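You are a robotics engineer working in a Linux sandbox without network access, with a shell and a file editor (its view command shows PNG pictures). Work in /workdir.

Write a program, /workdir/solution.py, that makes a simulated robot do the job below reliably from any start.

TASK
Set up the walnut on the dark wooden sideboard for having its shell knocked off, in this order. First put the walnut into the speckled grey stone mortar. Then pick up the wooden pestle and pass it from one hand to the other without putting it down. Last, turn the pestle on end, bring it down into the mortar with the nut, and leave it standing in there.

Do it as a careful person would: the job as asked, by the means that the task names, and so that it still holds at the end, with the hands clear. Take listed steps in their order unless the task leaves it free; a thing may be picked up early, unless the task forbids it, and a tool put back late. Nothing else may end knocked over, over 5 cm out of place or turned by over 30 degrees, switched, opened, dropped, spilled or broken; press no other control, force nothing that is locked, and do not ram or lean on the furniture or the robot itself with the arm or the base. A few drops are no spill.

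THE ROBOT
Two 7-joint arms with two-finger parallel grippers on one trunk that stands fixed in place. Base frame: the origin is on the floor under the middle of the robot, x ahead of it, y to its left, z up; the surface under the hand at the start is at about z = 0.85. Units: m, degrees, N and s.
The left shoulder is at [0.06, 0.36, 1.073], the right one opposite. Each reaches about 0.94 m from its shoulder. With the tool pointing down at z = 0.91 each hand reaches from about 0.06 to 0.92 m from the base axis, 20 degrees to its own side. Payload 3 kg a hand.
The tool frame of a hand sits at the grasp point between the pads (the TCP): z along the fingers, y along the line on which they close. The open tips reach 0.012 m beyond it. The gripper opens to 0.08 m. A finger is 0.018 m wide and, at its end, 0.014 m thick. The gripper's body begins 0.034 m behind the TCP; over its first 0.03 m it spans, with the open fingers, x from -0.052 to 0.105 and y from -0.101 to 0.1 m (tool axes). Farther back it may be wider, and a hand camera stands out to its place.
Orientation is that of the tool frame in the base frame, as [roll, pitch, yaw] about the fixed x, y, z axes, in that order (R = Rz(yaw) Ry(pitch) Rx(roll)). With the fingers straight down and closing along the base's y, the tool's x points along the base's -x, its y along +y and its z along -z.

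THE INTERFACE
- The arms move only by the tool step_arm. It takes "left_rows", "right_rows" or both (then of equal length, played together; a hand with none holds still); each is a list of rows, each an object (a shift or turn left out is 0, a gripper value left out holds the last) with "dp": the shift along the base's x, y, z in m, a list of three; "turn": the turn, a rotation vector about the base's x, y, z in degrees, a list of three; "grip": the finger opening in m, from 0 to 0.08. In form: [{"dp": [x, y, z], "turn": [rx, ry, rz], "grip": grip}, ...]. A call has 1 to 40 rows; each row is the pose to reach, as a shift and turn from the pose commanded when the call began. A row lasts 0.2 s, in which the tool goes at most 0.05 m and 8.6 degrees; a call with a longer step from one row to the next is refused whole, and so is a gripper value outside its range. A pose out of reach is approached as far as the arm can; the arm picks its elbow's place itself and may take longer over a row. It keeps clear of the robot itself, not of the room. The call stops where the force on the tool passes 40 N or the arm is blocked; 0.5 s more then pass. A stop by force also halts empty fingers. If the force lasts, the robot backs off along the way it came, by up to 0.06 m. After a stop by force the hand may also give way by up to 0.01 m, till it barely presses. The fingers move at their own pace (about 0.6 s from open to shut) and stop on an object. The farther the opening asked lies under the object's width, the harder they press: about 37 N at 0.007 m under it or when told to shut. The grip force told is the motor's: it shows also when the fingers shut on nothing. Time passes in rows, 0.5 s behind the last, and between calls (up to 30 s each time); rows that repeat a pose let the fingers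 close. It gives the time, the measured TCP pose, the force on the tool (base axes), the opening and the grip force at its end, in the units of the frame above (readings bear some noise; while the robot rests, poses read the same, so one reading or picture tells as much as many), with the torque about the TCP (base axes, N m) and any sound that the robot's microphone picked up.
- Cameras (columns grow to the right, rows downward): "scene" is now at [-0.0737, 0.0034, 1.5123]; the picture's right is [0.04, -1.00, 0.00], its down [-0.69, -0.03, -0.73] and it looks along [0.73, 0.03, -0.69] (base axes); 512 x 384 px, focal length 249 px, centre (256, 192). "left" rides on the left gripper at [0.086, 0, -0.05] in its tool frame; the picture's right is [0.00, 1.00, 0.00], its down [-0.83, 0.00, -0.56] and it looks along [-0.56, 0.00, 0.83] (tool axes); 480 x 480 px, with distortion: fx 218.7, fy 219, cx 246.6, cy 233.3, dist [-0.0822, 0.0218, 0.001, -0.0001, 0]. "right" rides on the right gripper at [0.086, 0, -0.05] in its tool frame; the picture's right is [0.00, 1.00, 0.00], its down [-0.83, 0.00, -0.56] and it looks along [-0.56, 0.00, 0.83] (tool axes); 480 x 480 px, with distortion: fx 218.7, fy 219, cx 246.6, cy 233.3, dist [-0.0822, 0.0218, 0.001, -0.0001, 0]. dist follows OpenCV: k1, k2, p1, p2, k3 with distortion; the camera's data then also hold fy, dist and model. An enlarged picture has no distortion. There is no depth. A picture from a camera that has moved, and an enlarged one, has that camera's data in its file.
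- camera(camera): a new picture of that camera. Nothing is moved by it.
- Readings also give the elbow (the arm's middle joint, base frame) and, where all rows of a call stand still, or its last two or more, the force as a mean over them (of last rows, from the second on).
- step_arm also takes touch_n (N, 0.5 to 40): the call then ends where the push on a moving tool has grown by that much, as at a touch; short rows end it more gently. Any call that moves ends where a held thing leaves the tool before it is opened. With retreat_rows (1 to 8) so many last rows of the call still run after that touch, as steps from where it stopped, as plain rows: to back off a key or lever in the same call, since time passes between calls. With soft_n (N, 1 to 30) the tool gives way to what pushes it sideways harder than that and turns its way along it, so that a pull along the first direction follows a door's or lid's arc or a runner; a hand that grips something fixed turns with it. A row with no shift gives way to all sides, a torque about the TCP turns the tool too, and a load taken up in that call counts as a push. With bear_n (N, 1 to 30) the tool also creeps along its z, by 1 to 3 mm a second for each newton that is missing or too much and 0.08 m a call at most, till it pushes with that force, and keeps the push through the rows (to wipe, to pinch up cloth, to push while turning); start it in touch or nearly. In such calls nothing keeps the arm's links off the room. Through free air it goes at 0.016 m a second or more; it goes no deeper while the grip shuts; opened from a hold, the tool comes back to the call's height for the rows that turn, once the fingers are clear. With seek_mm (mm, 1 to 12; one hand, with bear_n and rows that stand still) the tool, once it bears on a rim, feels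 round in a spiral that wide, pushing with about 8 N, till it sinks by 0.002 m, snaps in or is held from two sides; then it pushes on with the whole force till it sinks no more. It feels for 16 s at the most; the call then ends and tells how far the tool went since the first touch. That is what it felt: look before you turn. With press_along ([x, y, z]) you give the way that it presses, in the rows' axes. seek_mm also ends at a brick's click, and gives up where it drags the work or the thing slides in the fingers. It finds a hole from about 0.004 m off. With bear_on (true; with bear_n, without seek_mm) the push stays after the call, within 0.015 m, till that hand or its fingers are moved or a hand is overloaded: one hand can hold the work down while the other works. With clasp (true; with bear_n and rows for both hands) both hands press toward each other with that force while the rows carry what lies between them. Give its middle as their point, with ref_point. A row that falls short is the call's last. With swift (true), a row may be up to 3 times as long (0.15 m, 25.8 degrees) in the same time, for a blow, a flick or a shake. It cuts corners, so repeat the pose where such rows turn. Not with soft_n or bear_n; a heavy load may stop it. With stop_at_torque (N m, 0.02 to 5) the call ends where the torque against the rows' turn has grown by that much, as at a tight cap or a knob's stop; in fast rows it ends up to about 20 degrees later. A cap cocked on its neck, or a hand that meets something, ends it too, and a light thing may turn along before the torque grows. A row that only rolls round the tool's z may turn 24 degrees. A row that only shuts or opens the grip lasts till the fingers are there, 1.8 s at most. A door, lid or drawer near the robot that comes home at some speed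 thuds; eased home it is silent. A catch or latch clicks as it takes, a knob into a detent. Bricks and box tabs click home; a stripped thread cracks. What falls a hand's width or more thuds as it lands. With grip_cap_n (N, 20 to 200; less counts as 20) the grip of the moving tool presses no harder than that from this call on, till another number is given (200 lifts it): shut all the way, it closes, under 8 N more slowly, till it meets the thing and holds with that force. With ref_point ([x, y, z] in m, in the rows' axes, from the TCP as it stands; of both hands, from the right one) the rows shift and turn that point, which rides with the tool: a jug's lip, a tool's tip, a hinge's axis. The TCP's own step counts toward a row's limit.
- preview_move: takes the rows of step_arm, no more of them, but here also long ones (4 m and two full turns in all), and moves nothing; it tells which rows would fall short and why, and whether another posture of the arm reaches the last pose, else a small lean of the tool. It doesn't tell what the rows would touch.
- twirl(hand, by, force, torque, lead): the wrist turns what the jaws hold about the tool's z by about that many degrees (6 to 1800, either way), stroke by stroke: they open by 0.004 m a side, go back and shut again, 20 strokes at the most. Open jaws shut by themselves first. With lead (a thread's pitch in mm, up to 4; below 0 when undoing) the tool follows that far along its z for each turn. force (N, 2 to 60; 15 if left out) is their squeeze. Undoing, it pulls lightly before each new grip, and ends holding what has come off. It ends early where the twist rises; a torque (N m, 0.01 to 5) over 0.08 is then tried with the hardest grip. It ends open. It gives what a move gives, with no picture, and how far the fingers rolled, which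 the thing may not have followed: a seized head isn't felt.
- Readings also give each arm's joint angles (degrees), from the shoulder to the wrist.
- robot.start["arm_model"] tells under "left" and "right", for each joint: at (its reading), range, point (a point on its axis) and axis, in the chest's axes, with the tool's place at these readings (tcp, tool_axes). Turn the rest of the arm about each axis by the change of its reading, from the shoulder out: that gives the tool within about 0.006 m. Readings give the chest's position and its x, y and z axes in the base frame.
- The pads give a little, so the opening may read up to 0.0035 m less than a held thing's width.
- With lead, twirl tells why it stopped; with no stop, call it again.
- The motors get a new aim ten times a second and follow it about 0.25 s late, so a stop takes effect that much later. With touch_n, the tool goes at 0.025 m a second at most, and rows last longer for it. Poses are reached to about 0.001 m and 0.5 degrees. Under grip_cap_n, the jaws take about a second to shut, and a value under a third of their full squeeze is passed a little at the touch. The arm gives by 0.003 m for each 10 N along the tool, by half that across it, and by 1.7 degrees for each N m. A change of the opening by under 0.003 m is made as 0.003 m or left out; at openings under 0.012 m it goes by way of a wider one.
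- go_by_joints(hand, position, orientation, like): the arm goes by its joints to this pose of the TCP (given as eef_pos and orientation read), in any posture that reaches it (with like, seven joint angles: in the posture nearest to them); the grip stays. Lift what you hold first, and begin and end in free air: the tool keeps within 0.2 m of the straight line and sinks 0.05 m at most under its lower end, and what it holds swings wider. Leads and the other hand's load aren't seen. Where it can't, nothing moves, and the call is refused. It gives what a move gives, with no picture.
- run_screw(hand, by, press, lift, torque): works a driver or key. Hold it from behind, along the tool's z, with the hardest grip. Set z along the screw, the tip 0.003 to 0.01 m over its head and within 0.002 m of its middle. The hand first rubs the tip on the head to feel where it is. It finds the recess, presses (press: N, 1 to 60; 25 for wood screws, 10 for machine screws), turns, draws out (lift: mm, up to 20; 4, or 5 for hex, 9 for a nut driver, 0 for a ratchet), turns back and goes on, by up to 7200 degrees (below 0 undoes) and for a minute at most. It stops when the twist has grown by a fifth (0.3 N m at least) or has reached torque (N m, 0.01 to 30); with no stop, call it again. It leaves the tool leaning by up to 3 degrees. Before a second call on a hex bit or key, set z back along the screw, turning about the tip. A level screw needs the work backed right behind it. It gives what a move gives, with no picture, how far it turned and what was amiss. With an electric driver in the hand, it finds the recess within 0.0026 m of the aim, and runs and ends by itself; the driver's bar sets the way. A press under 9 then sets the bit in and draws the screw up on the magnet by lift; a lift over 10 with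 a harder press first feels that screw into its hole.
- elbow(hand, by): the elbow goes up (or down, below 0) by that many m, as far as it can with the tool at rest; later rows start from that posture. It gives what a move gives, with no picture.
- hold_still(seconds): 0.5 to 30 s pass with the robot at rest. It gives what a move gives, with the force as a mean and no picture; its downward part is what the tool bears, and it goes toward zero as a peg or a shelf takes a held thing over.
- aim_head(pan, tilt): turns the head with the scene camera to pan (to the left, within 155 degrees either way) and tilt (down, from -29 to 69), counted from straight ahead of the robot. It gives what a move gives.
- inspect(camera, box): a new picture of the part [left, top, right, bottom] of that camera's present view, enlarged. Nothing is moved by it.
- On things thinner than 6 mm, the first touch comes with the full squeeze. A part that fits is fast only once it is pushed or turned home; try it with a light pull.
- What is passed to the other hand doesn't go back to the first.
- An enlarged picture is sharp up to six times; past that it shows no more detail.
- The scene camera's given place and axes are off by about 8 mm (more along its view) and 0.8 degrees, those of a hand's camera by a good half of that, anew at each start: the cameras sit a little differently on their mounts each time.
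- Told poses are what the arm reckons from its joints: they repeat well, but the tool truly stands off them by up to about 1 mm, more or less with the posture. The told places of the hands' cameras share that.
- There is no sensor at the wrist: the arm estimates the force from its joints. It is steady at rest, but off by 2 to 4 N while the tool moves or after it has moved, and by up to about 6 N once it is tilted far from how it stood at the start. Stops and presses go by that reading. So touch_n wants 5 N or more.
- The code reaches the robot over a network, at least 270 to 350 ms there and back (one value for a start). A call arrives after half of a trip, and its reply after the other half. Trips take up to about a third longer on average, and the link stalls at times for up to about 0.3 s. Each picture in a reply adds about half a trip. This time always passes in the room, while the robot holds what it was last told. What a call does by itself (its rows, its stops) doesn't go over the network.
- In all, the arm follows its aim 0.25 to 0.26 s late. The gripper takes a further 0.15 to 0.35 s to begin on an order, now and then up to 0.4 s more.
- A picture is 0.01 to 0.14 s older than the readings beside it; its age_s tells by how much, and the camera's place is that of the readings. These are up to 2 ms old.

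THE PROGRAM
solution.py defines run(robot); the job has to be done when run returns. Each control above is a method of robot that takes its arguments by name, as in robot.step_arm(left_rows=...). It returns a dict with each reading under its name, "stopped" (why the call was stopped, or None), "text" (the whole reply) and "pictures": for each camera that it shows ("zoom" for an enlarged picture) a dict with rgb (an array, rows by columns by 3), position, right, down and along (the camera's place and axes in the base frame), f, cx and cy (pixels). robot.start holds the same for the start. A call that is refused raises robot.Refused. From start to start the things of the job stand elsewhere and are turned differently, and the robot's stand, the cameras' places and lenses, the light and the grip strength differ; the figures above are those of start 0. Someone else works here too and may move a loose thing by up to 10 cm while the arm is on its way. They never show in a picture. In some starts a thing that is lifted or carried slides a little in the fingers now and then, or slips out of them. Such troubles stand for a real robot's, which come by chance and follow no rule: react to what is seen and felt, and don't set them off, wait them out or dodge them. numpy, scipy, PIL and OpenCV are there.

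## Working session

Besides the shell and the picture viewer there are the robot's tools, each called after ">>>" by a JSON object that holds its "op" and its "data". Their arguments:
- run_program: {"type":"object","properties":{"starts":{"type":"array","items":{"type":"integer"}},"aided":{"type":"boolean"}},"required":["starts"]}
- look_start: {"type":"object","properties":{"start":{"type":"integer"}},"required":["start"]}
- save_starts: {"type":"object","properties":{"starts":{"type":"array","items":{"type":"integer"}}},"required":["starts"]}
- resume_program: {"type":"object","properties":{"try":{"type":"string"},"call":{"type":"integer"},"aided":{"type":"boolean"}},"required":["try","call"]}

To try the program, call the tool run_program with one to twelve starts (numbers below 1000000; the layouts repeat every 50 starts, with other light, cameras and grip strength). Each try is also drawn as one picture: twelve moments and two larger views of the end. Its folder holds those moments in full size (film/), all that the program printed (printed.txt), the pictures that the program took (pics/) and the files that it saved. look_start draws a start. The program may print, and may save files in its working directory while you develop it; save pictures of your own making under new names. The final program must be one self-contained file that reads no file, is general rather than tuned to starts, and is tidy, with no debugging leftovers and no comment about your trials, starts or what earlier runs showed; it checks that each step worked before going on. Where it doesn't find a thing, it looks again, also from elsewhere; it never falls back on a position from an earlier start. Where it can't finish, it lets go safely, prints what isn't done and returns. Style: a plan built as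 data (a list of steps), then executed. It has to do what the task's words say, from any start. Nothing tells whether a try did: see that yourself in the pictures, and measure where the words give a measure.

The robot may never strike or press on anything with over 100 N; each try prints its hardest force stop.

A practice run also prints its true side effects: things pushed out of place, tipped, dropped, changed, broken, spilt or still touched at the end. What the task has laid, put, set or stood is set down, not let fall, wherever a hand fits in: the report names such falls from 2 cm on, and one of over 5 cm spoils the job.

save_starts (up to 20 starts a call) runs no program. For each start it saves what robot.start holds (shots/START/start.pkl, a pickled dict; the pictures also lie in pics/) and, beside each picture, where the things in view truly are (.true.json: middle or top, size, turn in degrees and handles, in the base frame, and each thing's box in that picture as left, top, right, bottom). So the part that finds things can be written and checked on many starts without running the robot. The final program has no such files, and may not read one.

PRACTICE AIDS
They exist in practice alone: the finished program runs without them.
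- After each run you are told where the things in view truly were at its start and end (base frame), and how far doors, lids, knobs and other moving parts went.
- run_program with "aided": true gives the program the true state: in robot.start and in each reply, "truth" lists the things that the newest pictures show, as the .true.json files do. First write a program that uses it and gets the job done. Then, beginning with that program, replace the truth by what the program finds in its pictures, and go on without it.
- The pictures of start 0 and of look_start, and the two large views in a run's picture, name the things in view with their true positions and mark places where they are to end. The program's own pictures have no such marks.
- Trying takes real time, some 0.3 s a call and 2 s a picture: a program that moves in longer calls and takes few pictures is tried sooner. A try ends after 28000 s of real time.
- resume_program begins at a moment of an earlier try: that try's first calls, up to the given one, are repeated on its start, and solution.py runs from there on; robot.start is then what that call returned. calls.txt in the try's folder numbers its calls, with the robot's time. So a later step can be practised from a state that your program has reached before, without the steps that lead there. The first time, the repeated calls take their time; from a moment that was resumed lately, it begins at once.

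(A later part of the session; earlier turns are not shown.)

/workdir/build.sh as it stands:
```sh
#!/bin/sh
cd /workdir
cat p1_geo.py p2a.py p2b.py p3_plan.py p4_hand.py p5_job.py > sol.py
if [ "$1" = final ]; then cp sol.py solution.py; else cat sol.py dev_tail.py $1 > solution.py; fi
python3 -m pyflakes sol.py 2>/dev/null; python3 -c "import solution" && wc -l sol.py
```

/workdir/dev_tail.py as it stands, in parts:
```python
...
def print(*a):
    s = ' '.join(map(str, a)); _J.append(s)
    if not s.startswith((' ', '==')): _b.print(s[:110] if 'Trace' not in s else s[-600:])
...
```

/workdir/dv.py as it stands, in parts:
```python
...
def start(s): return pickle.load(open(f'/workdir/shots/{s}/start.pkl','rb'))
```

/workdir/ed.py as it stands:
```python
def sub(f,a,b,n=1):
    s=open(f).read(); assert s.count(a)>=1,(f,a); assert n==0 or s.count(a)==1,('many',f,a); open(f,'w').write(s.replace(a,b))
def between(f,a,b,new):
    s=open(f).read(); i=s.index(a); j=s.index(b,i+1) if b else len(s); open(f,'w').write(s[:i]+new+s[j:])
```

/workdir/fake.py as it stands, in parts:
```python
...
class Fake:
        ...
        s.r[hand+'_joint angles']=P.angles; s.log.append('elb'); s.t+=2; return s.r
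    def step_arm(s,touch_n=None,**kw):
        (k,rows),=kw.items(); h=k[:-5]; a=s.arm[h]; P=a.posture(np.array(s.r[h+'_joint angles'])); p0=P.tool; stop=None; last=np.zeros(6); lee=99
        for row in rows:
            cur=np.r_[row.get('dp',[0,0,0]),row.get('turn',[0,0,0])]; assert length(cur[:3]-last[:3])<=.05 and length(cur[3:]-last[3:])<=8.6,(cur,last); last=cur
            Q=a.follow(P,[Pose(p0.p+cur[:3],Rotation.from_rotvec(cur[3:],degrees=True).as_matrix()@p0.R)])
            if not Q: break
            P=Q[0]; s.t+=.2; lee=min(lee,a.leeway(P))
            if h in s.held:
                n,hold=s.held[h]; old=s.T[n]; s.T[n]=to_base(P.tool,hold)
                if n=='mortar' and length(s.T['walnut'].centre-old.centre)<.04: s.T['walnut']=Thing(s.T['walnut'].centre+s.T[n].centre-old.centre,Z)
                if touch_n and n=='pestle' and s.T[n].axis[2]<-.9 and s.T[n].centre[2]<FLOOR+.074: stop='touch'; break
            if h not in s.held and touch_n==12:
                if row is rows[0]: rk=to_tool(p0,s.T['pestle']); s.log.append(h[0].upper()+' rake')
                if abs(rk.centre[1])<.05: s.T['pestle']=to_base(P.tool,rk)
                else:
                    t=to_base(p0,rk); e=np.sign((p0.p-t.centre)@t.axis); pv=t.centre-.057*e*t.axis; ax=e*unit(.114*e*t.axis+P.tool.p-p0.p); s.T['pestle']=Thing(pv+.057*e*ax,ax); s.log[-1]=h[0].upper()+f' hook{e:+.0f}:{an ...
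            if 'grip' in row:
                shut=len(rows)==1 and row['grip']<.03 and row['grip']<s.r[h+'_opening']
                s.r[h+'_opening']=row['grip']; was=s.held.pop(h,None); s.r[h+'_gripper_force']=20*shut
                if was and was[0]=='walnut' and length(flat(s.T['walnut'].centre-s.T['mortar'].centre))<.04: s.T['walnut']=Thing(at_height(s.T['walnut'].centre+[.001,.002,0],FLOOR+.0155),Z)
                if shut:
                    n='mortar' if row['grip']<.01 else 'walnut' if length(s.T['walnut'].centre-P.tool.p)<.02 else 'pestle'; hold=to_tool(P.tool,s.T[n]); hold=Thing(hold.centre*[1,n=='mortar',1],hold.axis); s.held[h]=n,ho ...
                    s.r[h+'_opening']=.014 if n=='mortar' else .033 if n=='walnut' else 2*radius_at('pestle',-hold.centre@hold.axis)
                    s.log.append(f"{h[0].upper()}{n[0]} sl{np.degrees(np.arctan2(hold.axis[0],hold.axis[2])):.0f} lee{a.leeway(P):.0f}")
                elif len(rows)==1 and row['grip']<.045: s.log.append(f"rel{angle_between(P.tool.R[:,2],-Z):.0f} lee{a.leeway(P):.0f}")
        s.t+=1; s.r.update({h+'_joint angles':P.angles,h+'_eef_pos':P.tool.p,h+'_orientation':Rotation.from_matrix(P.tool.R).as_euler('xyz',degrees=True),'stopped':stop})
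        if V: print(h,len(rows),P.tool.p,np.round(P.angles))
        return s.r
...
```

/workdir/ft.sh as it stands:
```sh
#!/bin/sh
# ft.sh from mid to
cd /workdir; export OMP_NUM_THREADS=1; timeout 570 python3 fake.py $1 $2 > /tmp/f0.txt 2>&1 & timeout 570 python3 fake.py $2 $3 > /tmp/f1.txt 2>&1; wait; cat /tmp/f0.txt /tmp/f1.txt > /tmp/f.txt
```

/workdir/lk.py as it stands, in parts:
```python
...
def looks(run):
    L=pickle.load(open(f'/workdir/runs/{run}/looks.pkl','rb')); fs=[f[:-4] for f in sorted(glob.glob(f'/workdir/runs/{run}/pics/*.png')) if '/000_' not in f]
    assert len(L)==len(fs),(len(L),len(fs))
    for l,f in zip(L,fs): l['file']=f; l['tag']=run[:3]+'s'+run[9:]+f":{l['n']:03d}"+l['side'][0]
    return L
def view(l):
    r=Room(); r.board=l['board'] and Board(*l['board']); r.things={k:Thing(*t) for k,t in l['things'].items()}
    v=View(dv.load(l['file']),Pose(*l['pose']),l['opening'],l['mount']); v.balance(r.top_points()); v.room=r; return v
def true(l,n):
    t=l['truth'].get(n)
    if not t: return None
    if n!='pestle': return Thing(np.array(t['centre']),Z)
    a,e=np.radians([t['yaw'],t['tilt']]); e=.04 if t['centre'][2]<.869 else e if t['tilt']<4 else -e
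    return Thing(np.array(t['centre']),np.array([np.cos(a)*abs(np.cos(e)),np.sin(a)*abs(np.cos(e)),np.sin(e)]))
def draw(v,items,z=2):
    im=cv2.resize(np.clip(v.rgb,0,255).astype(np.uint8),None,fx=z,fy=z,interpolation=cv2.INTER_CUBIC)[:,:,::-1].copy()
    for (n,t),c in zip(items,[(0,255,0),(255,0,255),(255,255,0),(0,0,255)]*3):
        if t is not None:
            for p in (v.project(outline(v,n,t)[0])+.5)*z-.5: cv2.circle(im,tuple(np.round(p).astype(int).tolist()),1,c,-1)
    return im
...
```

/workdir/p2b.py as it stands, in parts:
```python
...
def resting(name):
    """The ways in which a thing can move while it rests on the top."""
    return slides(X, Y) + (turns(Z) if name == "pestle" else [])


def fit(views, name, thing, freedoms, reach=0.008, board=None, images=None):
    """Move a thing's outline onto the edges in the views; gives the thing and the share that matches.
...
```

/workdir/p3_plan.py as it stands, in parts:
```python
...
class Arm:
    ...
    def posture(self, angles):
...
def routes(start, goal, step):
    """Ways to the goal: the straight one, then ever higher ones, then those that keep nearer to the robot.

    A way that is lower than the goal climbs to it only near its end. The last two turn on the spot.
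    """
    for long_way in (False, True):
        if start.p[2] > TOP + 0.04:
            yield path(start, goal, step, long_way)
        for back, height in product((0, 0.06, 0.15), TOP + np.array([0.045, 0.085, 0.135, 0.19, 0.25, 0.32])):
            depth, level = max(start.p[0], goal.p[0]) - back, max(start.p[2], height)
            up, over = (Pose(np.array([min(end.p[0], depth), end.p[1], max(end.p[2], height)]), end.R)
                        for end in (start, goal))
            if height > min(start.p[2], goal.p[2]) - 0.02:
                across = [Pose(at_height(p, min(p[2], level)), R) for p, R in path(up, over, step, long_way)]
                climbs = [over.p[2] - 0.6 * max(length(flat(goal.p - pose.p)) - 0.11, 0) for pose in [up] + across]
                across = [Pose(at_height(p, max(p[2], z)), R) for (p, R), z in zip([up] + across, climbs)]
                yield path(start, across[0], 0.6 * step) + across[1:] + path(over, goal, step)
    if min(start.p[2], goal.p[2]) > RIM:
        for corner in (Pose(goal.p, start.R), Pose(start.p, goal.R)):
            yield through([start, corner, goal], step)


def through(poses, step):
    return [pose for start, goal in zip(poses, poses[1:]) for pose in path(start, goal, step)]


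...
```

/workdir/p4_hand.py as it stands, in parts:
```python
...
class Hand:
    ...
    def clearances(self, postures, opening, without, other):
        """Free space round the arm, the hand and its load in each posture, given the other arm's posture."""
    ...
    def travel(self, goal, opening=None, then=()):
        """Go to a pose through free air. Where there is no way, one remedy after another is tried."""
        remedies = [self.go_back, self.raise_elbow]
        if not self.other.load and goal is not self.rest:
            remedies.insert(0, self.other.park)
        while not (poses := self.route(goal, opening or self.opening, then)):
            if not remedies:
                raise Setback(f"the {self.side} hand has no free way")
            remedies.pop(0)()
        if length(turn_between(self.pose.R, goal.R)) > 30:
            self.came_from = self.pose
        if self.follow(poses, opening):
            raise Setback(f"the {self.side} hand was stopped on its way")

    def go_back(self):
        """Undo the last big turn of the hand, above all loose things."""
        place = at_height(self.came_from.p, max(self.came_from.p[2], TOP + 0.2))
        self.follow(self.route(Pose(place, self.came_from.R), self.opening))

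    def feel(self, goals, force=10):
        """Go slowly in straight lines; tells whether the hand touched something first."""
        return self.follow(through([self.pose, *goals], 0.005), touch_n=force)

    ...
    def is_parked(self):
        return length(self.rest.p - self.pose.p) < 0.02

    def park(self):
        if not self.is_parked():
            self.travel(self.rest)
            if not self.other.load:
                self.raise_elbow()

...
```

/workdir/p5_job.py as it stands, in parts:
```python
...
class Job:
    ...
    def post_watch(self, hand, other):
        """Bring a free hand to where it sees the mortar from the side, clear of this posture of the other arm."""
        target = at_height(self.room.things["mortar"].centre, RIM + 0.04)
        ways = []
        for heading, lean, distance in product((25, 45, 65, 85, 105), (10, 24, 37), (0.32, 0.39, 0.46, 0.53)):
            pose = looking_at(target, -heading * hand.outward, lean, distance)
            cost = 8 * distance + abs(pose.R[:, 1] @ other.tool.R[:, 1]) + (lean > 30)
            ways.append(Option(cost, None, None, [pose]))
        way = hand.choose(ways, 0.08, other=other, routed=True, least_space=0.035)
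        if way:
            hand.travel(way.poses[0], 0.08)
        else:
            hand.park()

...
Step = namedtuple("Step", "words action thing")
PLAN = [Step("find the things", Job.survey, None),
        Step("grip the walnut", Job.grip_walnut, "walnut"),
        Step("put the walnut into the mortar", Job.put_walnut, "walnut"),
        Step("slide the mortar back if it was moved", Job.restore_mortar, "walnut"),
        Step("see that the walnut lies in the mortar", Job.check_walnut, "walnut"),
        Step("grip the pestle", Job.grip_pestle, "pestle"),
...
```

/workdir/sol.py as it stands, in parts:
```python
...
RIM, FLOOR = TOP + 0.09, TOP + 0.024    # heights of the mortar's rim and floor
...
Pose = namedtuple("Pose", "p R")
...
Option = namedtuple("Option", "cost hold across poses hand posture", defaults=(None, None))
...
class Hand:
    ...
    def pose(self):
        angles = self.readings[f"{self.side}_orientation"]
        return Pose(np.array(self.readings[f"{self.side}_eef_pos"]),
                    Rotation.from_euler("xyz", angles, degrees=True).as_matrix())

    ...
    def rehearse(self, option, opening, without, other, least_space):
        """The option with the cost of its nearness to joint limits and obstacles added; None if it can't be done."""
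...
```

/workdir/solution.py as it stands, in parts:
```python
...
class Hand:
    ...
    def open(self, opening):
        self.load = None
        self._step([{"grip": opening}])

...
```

```bash
cd /workdir && python3 - <<'E'
from ed import sub
sub('p3_plan.py','''    if min(start.p[2], goal.p[2]) > RIM:
        for corner in (Pose(goal.p, start.R), Pose(start.p, goal.R)):
            yield through([start, corner, goal], step)
''','')
sub('p3_plan.py',''' The last two turn on the spot.''','')
sub('p4_hand.py','[self.go_back, self.raise_elbow]','[self.go_back, self.raise_elbow, self.unwind]')
sub('p4_hand.py','''    def feel(self''','''    def unwind(self):
        """Take the empty hand to its rest by the joints, which also leads out of a twisted posture."""
        postures = map(self.arm.posture, np.linspace(self.posture.angles, self.parked.angles, 20))
        if not self.load and min(self.clearances(postures, self.opening, (), self.other.posture)) > 0.05:
            angles = Rotation.from_matrix(self.rest.R).as_euler("xyz", degrees=True)
            self.readings.update(self.robot.go_by_joints(hand=self.side, position=self.rest.p.tolist(),
                                                         orientation=angles.tolist(), like=self.parked.angles.tolist()))

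    def feel(self''')
sub('fake.py','''    def step_arm(s''','''    def go_by_joints(s,hand,position,orientation,like):
        s.log.append('JOINTS'); s.r.update({hand+'_joint angles':like,hand+'_eef_pos':position,hand+'_orientation':orientation}); return s.r
    def step_arm(s''')
E
cat > x_unw.py <<'E'


def _unw(job):
    job.taker.other.park(); job.taker.go_back(); print(job.taker.posture.angles); job.taker.unwind(); print("parked", job.taker.is_parked(), job.taker.posture.angles)
PLAN.insert(-1, Step("unwind", _unw, None))
E
./build.sh x_unw.py; python3 fake.py 37 38; cat runs/028_start42/printed.txt
```

```text
1659 sol.py
37 109s cpu20 Rw sl180 lee64 | rel6 lee20 | elb | Lp sl66 lee29 | Rp sl-48 lee4 | W0.36/0.6 | rel48 lee35 | elb | JOINTS 
Setback at 'stand the pestle in the mortar': the left hand fell short of its goal.
Setback at 'stand the pestle in the mortar': the left hand fell short of its goal.
Setback at 'stand the pestle in the mortar': the left hand fell short of its goal.
Setback at 'stand the pestle in the mortar': the left hand fell short of its goal.
Done: the walnut is in the mortar, and the pestle has changed hands and stands in it.
```

>>> {"op": "run_program", "data": {"starts": [37,42], "aided": true}}

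```text
start 37: the program ran to its end; ended at 178 s after 69 calls; force stops 0; side effects: none; picture: runs/032_start37/film.png
truly, at the start (base frame, m): walnut middle [0.707, -0.201, 0.865], turned 80.0 degrees; mortar middle [0.744, 0.045, 0.895], turned -69.0 degrees; boxwood pestle middle [0.501, 0.286, 0.866], turned 35.0 degrees; tone arm middle [0.482, 0.461, 0.969], turned to 0.0 degrees (shut 0.0, open 48.0); felt polishing block middle [0.546, -0.168, 0.872], turned -84.0 degrees; record player plug middle [0.777, 0.388, 0.97], turned -84.0 degrees; beeswax tin middle [0.544, -0.048, 0.865], turned -84.0 degrees; record player cord middle [0.731, 0.452, 0.87]; record player knob middle [0.298, 0.449, 0.896], turned to 0.0 degrees (shut 0.0, open 90.0)
truly, at the end (base frame, m): walnut middle [0.762, 0.047, 0.889], turned 78.0 degrees; mortar middle [0.744, 0.045, 0.895], turned -69.0 degrees; boxwood pestle middle [0.727, 0.045, 0.948], turned 128.0 degrees; mortar top [0.744, 0.045, 0.874], turned -69.0 degrees; tone arm middle [0.482, 0.461, 0.969], turned to 0.0 degrees (shut 0.0, open 48.0); record platter middle [0.456, 0.662, 0.945], turned to -0.0 degrees (shut 0.0, open 360.0); record player middle [0.461, 0.617, 0.904], turned -84.0 degrees; record player knob middle [0.298, 0.449, 0.896], turned to 0.0 degrees (shut 0.0, open 90.0); record player plug middle [0.777, 0.388, 0.97], turned -84.0 degrees; record player cord middle [0.731, 0.452, 0.87]
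truly, parts that move: tone arm turns from 0 (shut) to 48 (open) degrees: 0 at the start, 0 to 0 on the way, 0 at the end; record player knob turns from 0 (shut) to 90 (open) degrees: 0 at the start, 0 to 0 on the way, 0 at the end; record platter turns from 0 (shut) to 360 (open) degrees: -0 at the start, -0 to -0 on the way, -0 at the end; right sideboard drawer slides from 0 (shut) to 316 (open) mm: 0 at the start, 0 to 0 on the way, 0 at the end; middle sideboard drawer slides from 0 (shut) to 316 (open) mm: 0 at the start, 0 to 0 on the way, 0 at the end; left sideboard drawer slides from 0 (shut) to 316 (open) mm: -0 at the start, -0 to -0 on the way, -0 at the end
Setback at 'grip the pestle': the pestle has left the left hand.
[ 35.7  11.2   0.7 114.3  57.8  65.9 -51.9]
parked True [ -6.9 -30.9 -14.3 136.4  -7.6  73.7 -17.1]
Done: the walnut is in the mortar, and the pestle has changed hands and stands in it.

start 42: the program ran to its end; ended at 161 s after 64 calls; force stops 0; side effects: none; picture: runs/032_start42/film.png
truly, at the start (base frame, m): walnut middle [0.509, -0.254, 0.865], turned -20.0 degrees; mortar middle [0.527, -0.134, 0.895], turned 74.0 degrees; boxwood pestle middle [0.587, 0.224, 0.866], turned -25.0 degrees; mortar top [0.527, -0.134, 0.874], turned 74.0 degrees; felt polishing block middle [0.362, -0.233, 0.872], turned -94.0 degrees; record player plug middle [0.856, 0.261, 0.97], turned -94.0 degrees; tone arm middle [0.579, 0.384, 0.969], turned to 0.0 degrees (shut 0.0, open 48.0); beeswax tin middle [0.381, -0.114, 0.865], turned -94.0 degrees
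truly, at the end (base frame, m): walnut middle [0.549, -0.136, 0.889], turned -77.0 degrees; mortar middle [0.528, -0.134, 0.895], turned 75.0 degrees; boxwood pestle middle [0.515, -0.133, 0.948], turned -114.0 degrees; record platter middle [0.589, 0.587, 0.945], turned to -0.0 degrees (shut 0.0, open 360.0); tone arm middle [0.579, 0.384, 0.969], turned to 0.0 degrees (shut 0.0, open 48.0); record player knob middle [0.396, 0.406, 0.896], turned to 0.0 degrees (shut 0.0, open 90.0); record player middle [0.586, 0.542, 0.904], turned -94.0 degrees; felt polishing block middle [0.362, -0.233, 0.872], turned -94.0 degrees
truly, parts that move: tone arm turns from 0 (shut) to 48 (open) degrees: 0 at the start, 0 to 0 on the way, 0 at the end; record player knob turns from 0 (shut) to 90 (open) degrees: 0 at the start, 0 to 0 on the way, 0 at the end; record platter turns from 0 (shut) to 360 (open) degrees: -0 at the start, -0 to -0 on the way, -0 at the end; right sideboard drawer slides from 0 (shut) to 316 (open) mm: 0 at the start, 0 to 0 on the way, 0 at the end; middle sideboard drawer slides from 0 (shut) to 316 (open) mm: 0 at the start, 0 to 0 on the way, 0 at the end; left sideboard drawer slides from 0 (shut) to 316 (open) mm: -0 at the start, -0 to -0 on the way, -0 at the end
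Setback at 'grip the walnut': the walnut is 6 cm from where it was.
Setback at 'stand the pestle in the mortar': the left hand fell short of its goal.
Setback at 'stand the pestle in the mortar': the left hand fell short of its goal.
[  40.6   18.6   -7.   107.3   78.3   46.  -110. ]
parked False [  40.6   18.6   -7.   107.3   78.3   46.  -110. ]
Done: the walnut is in the mortar, and the pestle has changed hands and stands in it.
```

```bash
cd /workdir; sed -n '/== lift the pestle/,$p' runs/032_start42/log.txt | sed -e 's/ \+/ /g' | cut -c1-330 | grep -v '^ [0-9]* look' | head -32
```

```text
== lift the pestle and pass it to the other hand (cpu 14s)
 37 t97 L n27 [590 189 989] o36.5/43 F[-0.2 2.4 -1.1] q[ 42 7 -28 125 20 48 -89] pestle@[0.59, 0.139, 0.99]/89/1 
 38 t102 R n18 [ 588 36 1032] o49.8/0 F[-3.4 0.3 -1.2] q[ 35 15 -7 114 76 49 -114] 
 held pestle:[0.8 5.5 0.4] yaw 89.1/89.0 tilt 1.5/1 (array([-44.4, 1.2, 8.3]), 103.5, 0.5) 0.2s
 41 t107 R n16 [591 98 990] o49.8/0 F[-1.5 -1. 0.1] q[ 37 24 -3 108 83 44 -117] 
 42 t109 R n1 [590 98 990] o20.9/42 F[-3.5 -1.5 -0.4] q[ 37 24 -3 108 83 44 -117] 
 43 t111 L n1 [590 190 989] o56.6/0 F[-1.8 3.1 -0.4] q[ 42 6 -28 125 20 48 -89] 
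 44 t112 L n4 [ 591 241 1039] o56.6/0 F[-0.2 2.5 -0.2] q[ 39 0 -30 124 15 54 -89] 
== stand the pestle in the mortar (cpu 16s)
 45 t115 L n13 [ 568 74 1176] o79.9/0 F[ 0.1 2.8 -0.4] q[ 45 2 -19 102 11 74 -77] 
Setback at 'stand the pestle in the mortar': the left hand fell short of its goal.
== lift the pestle and pass it to the other hand (cpu 16s)
== stand the pestle in the mortar (cpu 16s)
 47 t118 L n3 [ 568 74 1176] o79.9/0 F[ 0. 2.9 -0.2] q[ 45 2 -19 102 11 74 -77] 
Setback at 'stand the pestle in the mortar': the left hand fell short of its goal.
== lift the pestle and pass it to the other hand (cpu 17s)
== stand the pestle in the mortar (cpu 17s)
 49 t121 L n3 [ 584 90 1176] o79.9/0 F[-0.2 4.3 -1.5] q[ 41 3 -22 102 26 74 -92] 
 50 t126 R n21 [ 443 -120 1078] o20.9/42 F[ 0.2 0.6 -1.7] q[ 26 -27 11 152 -36 34 -107] pestle@[0.445, -0.12, 1.038]/-13/91 
 51 camera pestle@[0.444, -0.119, 1.038]/-10/91
 held pestle:[-3.9 -0.1 0.4] yaw 119.1/-9.0 tilt 89.7/91 (array([-24.4, -0.3, 31.8]), -35.0, -0.0) 0.2s
 found mortar:[-4.7 0.9 0. ](0.94) tin:[-6.4 -2.4 0. ](0.88) 0.9s
 in mortar walnut:[ 2.8 -4.5 0.5]
 53 t131 R n8 [ 509 -132 1031] o20.9/43 F[-1.9 0.8 -1.6] q[ 18 -12 10 146 -49 25 -101] pestle@[0.511, -0.132, 0.991]/-23/92 
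 54 t134 R n15 [ 512 -132 989] o20.9/42 F[ 0.6 1.3 -1.4] q[ 16 -7 11 146 -60 22 -90] STOP stopped in row 15 (right hand): the force on the tool changed by as much as was asked; the walnut@[0.549, -0.135, 0.889]/-79/0 pestle@[0.514, -0.132, 0.948]/-24/91 
 55 t136 R n1 [ 512 -132 989] o25.8/0 F[ 0.6 1.2 -1. ] q[ 16 -7 11 146 -60 22 -90] pestle@[0.515, -0.133, 0.948]/-114/90 
 57 t139 R n1 [ 512 -132 989] o49.8/0 F[ 0.6 1.2 -1. ] q[ 16 -7 11 146 -60 22 -90] 
 58 t141 R n6 [ 461 -123 1063] o49.8/0 F[-0.7 0.2 -0.6] q[ 24 -23 10 151 -41 32 -104] 
== see that the pestle stays standing (cpu 18s)
 in mortar pestle:[3.2 0. 1. ] yaw 9.0/-114.0 tilt 88.6/90 1.4
== unwind (cpu 18s)
 62 t150 L n19 [ 420 520 1150] o79.9/0 F[-0.8 0.1 -1.6] q[ 4 -33 -24 136 -13 75 -12] 
```

```bash
cd /workdir && python3 - <<'E'
from ed import sub
sub('p5_job.py','''            cost = 8 * distance + abs(pose.R[:, 1] @ other.tool.R[:, 1]) + (lean > 30)
            ways.append(Option(cost, None, None, [pose]))
''','''            way = Option(8 * distance + abs(pose.R[:, 1] @ other.tool.R[:, 1]) + (lean > 30), None, None, [pose])
            if hand.rehearse(way, 0.08, (), hand.other.posture, 0.035):
                ways.append(way)
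''')
sub('p5_job.py','clear of this posture of the other arm.','clear of the other arm now and then.')
sub('p5_job.py','''"""Bring a free hand to where it sees the mortar from the side, clear of the other arm now and then."""''','''"""Let a free hand see the mortar from the side, clear of the other arm as it is and in this posture."""''')
E
./build.sh; ./ft.sh 0 25 50; grep -B1 '!!' /tmp/f.txt; grep -c . /tmp/f.txt; grep -E 'NOWATCH|JOINTS|hook|rake|[LR]m ' /tmp/f.txt
```

```text
1660 sol.py
50
20 134s cpu11 Lw sl180 lee17 | rel0 lee49 | Lp sl67 lee24 | Lp sl90 lee16 | Rp sl-35 lee50 | NOWATCH | W0.30/0.1 | rel35 lee34 | elb | elb 
22 134s cpu7 Rw sl180 lee65 | rel0 lee60 | R hook+1:25 | Lp sl-122 lee27 | Rp sl-48 lee29 | W0.30/0.3 | rel48 lee37 
35 117s cpu15 Rw sl180 lee45 | rel0 lee54 | R rake | Lp sl90 lee47 | Rp sl-35 lee50 | W0.30/0.1 | rel35 lee50 
37 109s cpu22 Rw sl180 lee64 | rel6 lee20 | elb | Lp sl66 lee29 | Rp sl-48 lee4 | W0.36/0.6 | rel48 lee35 | elb | JOINTS 
46 138s cpu15 Rw sl180 lee47 | rel0 lee60 | Lm sl180 lee70 | rel0 lee63 | L hook+1:25 | Lp sl102 lee27 | Rp sl-35 lee43 | W0.30/0.1 | rel35 lee32 | elb 
```

```bash
cd /workdir && ./ft.sh 2030 2060 2090; grep -c '^[0-9]' /tmp/f.txt; grep -B1 '!!' /tmp/f.txt | cut -c1-230; grep -c hook /tmp/f.txt; grep -c '[LR]m ' /tmp/f.txt; grep -o 'hook-1:..' /tmp/f.txt
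```

```text
60
2049 158s cpu19 elb | Rw sl180 lee60 | rel0 lee63 | elb | Lp sl-67 lee53 | Rp sl66 lee40 | Lp sl-35 lee9 | Lp sl-35 lee49 | W0.36/0.4 | rel35 lee49 
    !! 2 Setback at 'stand the pestle in the mortar': the left hand can't bring the pestle over the mortar. ... Done: the walnut is in the mor
--
2066 43s cpu70 Rw sl180 lee55 | rel0 lee54 
    !! 5 Setback at 'grip the pestle': neither hand can get at the pestle. ... Not done: grip the pestle; lif
--
2084 169s cpu29 Lw sl180 lee28 | rel0 lee39 | L rake | Rp sl66 lee26 | Lp sl-48 lee14 | Lp sl-48 lee38 | W0.43/0.6 | W0.36/0.6 | rel48 lee48 
    !! 2 Setback at 'stand the pestle in the mortar': the left hand can't bring the pestle over the mortar. ... Done: the walnut is in the mor
2085 273s cpu20 Rw sl180 lee45 | rel0 lee54 | Rp sl-90 lee38 | Lp sl102 lee67 | Rp sl-35 lee49 | W0.31/0.1 | W0.30/0.1 | W0.30/0.1 | W0.30/0.1 | W0.30/0.1 | W0.30/0.1 | W0.30/0.1 | W0.30/0.1 | W0.30/0.1 | W0.30/0.1 | W0.30/0.1 | W
    !! 49 Setback at 'stand the pestle in the mortar': the right hand fell short of its goal. ... Not done: stand the pestle in 
3
3
```

```bash
cd /workdir && ./ft.sh 50 90 130; grep -c '^[0-9]' /tmp/f.txt; grep -B1 '!!' /tmp/f.txt | cut -c1-230
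```

```text
80
64 134s cpu11 Rw sl-170 lee61 | elb | Lw sl180 lee61 | rel0 lee64 | Rp sl90 lee50 | Lp sl-35 lee46 | W0.29/0.1 | rel35 lee38 | elb 
    !! 2 Setback at 'put the walnut into the mortar': the right hand doesn't reach into the mortar. ... Done: the walnut is in the mor
--
123 119s cpu36 Rw sl180 lee45 | rel12 lee9 | elb | Lp sl66 lee46 | Rp sl-48 lee7 | W0.29/0.4 | rel48 lee40 | elb 
    !! 2 Setback at 'lift the pestle and pass it to the other hand': the right hand fell short of its goal. ... Done: the walnut is in the mor
```

```bash
cd /workdir && ./ft.sh 1020 1035 1050; grep -c '^[0-9]' /tmp/f.txt; grep -B1 '!!' /tmp/f.txt | cut -c1-230; grep -c '[LR]m ' /tmp/f.txt; cat > t_hook.py <<'E'
from lk import *
ims=[]
for run in('031_start46','031_start22'):
    for l in looks(run):
        t=true(l,'pestle')
        if t and abs(l['opening']-.056)<.002 and abs(t.axis@l['pose'][1][:,1])>.97:
            v=view(l); a,q=fit([v],'pestle',t,resting('pestle'),.01,v.room.board); print(l['tag'],(a.centre-t.centre)*1000,q); ims.append(cv2.resize(draw(v,[('pestle',a)],1),(300,300),interpolation=cv2.INTER_AREA))
cv2.imwrite('v/a.jpg',np.hstack(ims))
E
python3 t_hook.py
```

```text
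30
1022 164s cpu10 Lw sl-160 lee65 | rel0 lee32 | elb | R hook+1:25 | Lp sl-122 lee26 | Rp sl-48 lee39 | W0.31/0.3 | W0.30/0.1 | rel48 lee33 
    !! 3 Setback at 'stand the pestle in the mortar': the right hand fell short of its goal. ... Done: the walnut is in the mor
--
1025 18s cpu143 elb 
    !! 5 Setback at 'grip the walnut': neither hand can get at the walnut. ... Not done: grip the walnut; put
--
1028 294s cpu23 Rm sl180 lee15 | rel0 lee40 | Lw sl-170 lee24 | elb 
    !! 25 Setback at 'put the walnut into the mortar': the left hand fell short of its goal. ... Not done: put the walnut into 
--
1037 179s cpu26 Lm sl180 lee50 | rel0 lee62 | Lw sl-150 lee31 | rel0 lee51 | Lm sl180 lee62 | rel0 lee50 | Rp sl66 lee37 | Lp sl-48 lee14 | Lp sl-48 lee34 | W0.36/0.3 | rel48 lee39 | elb 
    !! 2 Setback at 'stand the pestle in the mortar': the left hand can't bring the pestle over the mortar. ... Done: the walnut is in the mor
22
031s46:034l [0.1 0.7 0. ] 1.0
031s46:036l [0.1 0.8 0. ] 1.0
031s22:032r [ 1.2 -2.3  0. ] 1.0
031s22:034r [ 1.  -2.7  0. ] 1.0
```

View /workdir/v/a.jpg

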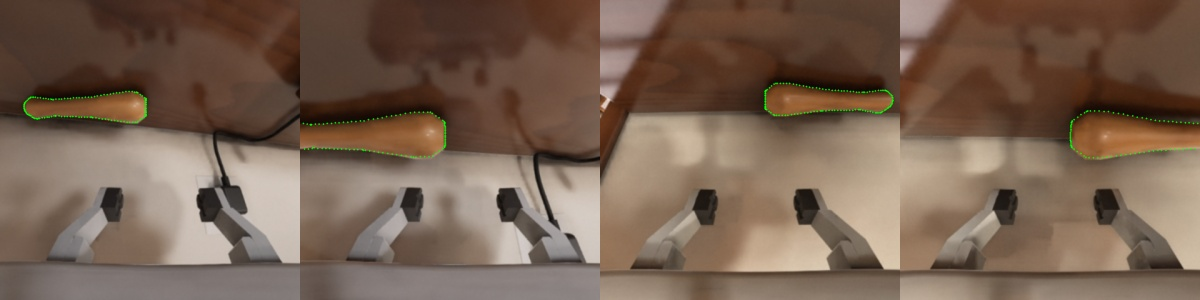

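```bash
cd /workdir && for n in 2085 1028 1022; do python3 fake.py $n 2>&1 | grep -m1 -B5 -A4 'fell short' | cut -c1-110; echo; done
```

```text
left 4 [0.59 0.03 1.  ] [ 34.  15.  -5. 112.  16.  48. -70.]
left 8 [0.54 0.2  1.18] [ 27. -10. -12. 115.   8.  75. -91.]
right 29 [0.45 0.02 1.08] [  -3.  -17.   51.  143.   36.   15. -197.]
right 2 [0.45 0.02 1.08] [  -5.  -18.   53.  143.   32.   15. -197.]
right 7 [0.48 0.06 1.07] [ -25.   -7.   70.  135.   11.   13. -183.]
Setback at 'stand the pestle in the mortar': the right hand fell short of its goal.
right 2 [0.49 0.07 1.08] [ -30.   -5.   75.  133.    5.   13. -178.]
While backing out: the right hand fell short of its goal.
left 11 [0.39 0.2  1.14] [ 19. -50.   4. 158.  16.  50. -31.]
right 2 [0.45 0.02 1.08] [  -5.  -18.   53.  143.   32.   15. -198.]

left 8 [0.82 0.12 0.98] [19. 47. -1. 63.  0. 60.  6.]
left 4 [0.8  0.02 0.97] [26. 47. -2. 68. -3. 48. 12.]
left 7 [ 0.8  -0.06  0.94] [31. 62. -2. 46. -4. 55. 17.]
left 5 [ 0.81 -0.06  0.92] [31. 67. -2. 40. -4. 56. 17.]
left 2 [ 0.81 -0.06  0.92] [31. 67. -2. 40. -4. 56. 17.]
Setback at 'put the walnut into the mortar': the left hand fell short of its goal.
left 4 [ 0.79 -0.06  0.97] [32. 55. -2. 52. -4. 55. 18.]
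left 5 [ 0.72 -0.04  0.97] [28. 37.  3. 86. -3. 40.  3.]
left 7 [ 0.8  -0.06  0.94] [28. 61.  3. 48. -3. 53.  1.]
left 5 [ 0.81 -0.07  0.92] [28. 66.  3. 42. -3. 54.  0.]

left 5 [0.51 0.25 1.03] [-17.  -7.  19. 133.  35.  69.  55.]
left 24 [0.49 0.19 1.18] [ -0. -23.  17. 128.  15.  68. -54.]
right 29 [0.48 0.03 1.08] [  53.   -6.   -9.  146.    1.   -6. -157.]
right 5 [0.48 0.02 1.08] [  23.   -7.   16.  147.  -15.   -9. -165.]
right 8 [0.5  0.04 1.08] [ -13.   -2.   52.  141.  -16.   -8. -164.]
Setback at 'stand the pestle in the mortar': the right hand fell short of its goal.
right 3 [0.5  0.04 1.08] [ -13.   -2.   52.  141.  -16.   -8. -164.]
While backing out: the right hand fell short of its goal.
left 8 [0.59 0.24 1.14] [   0.   -1.    5.  111.   25.   76. -107.]
right 19 [0.47 0.1  1.08] [  9.  14.  54. 113. -65.  70. -67.]
```

```bash
cd /workdir && ./build.sh final && awk 'length>120{print FILENAME": "FNR}' solution.py; grep -nE 'truth|open\(.*["'"'"']r|pickle|import os|start [0-9]|trial' solution.py; python3 - <<'E'
import ast,re
s=open('solution.py').read(); t=ast.parse(s)
names=[n.name for n in ast.walk(t) if isinstance(n,(ast.FunctionDef,ast.ClassDef))]+[x.id for n in t.body if isinstance(n,ast.Assign) for g in n.targets for x in ast.walk(g) if isinstance(x,ast.Name)]
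print([n for n in names if len(re.findall(r'\b'+n+r'\b',s))<2])
E
cp solution.py sol_033.py
```

```text
1660 sol.py
['run']
```

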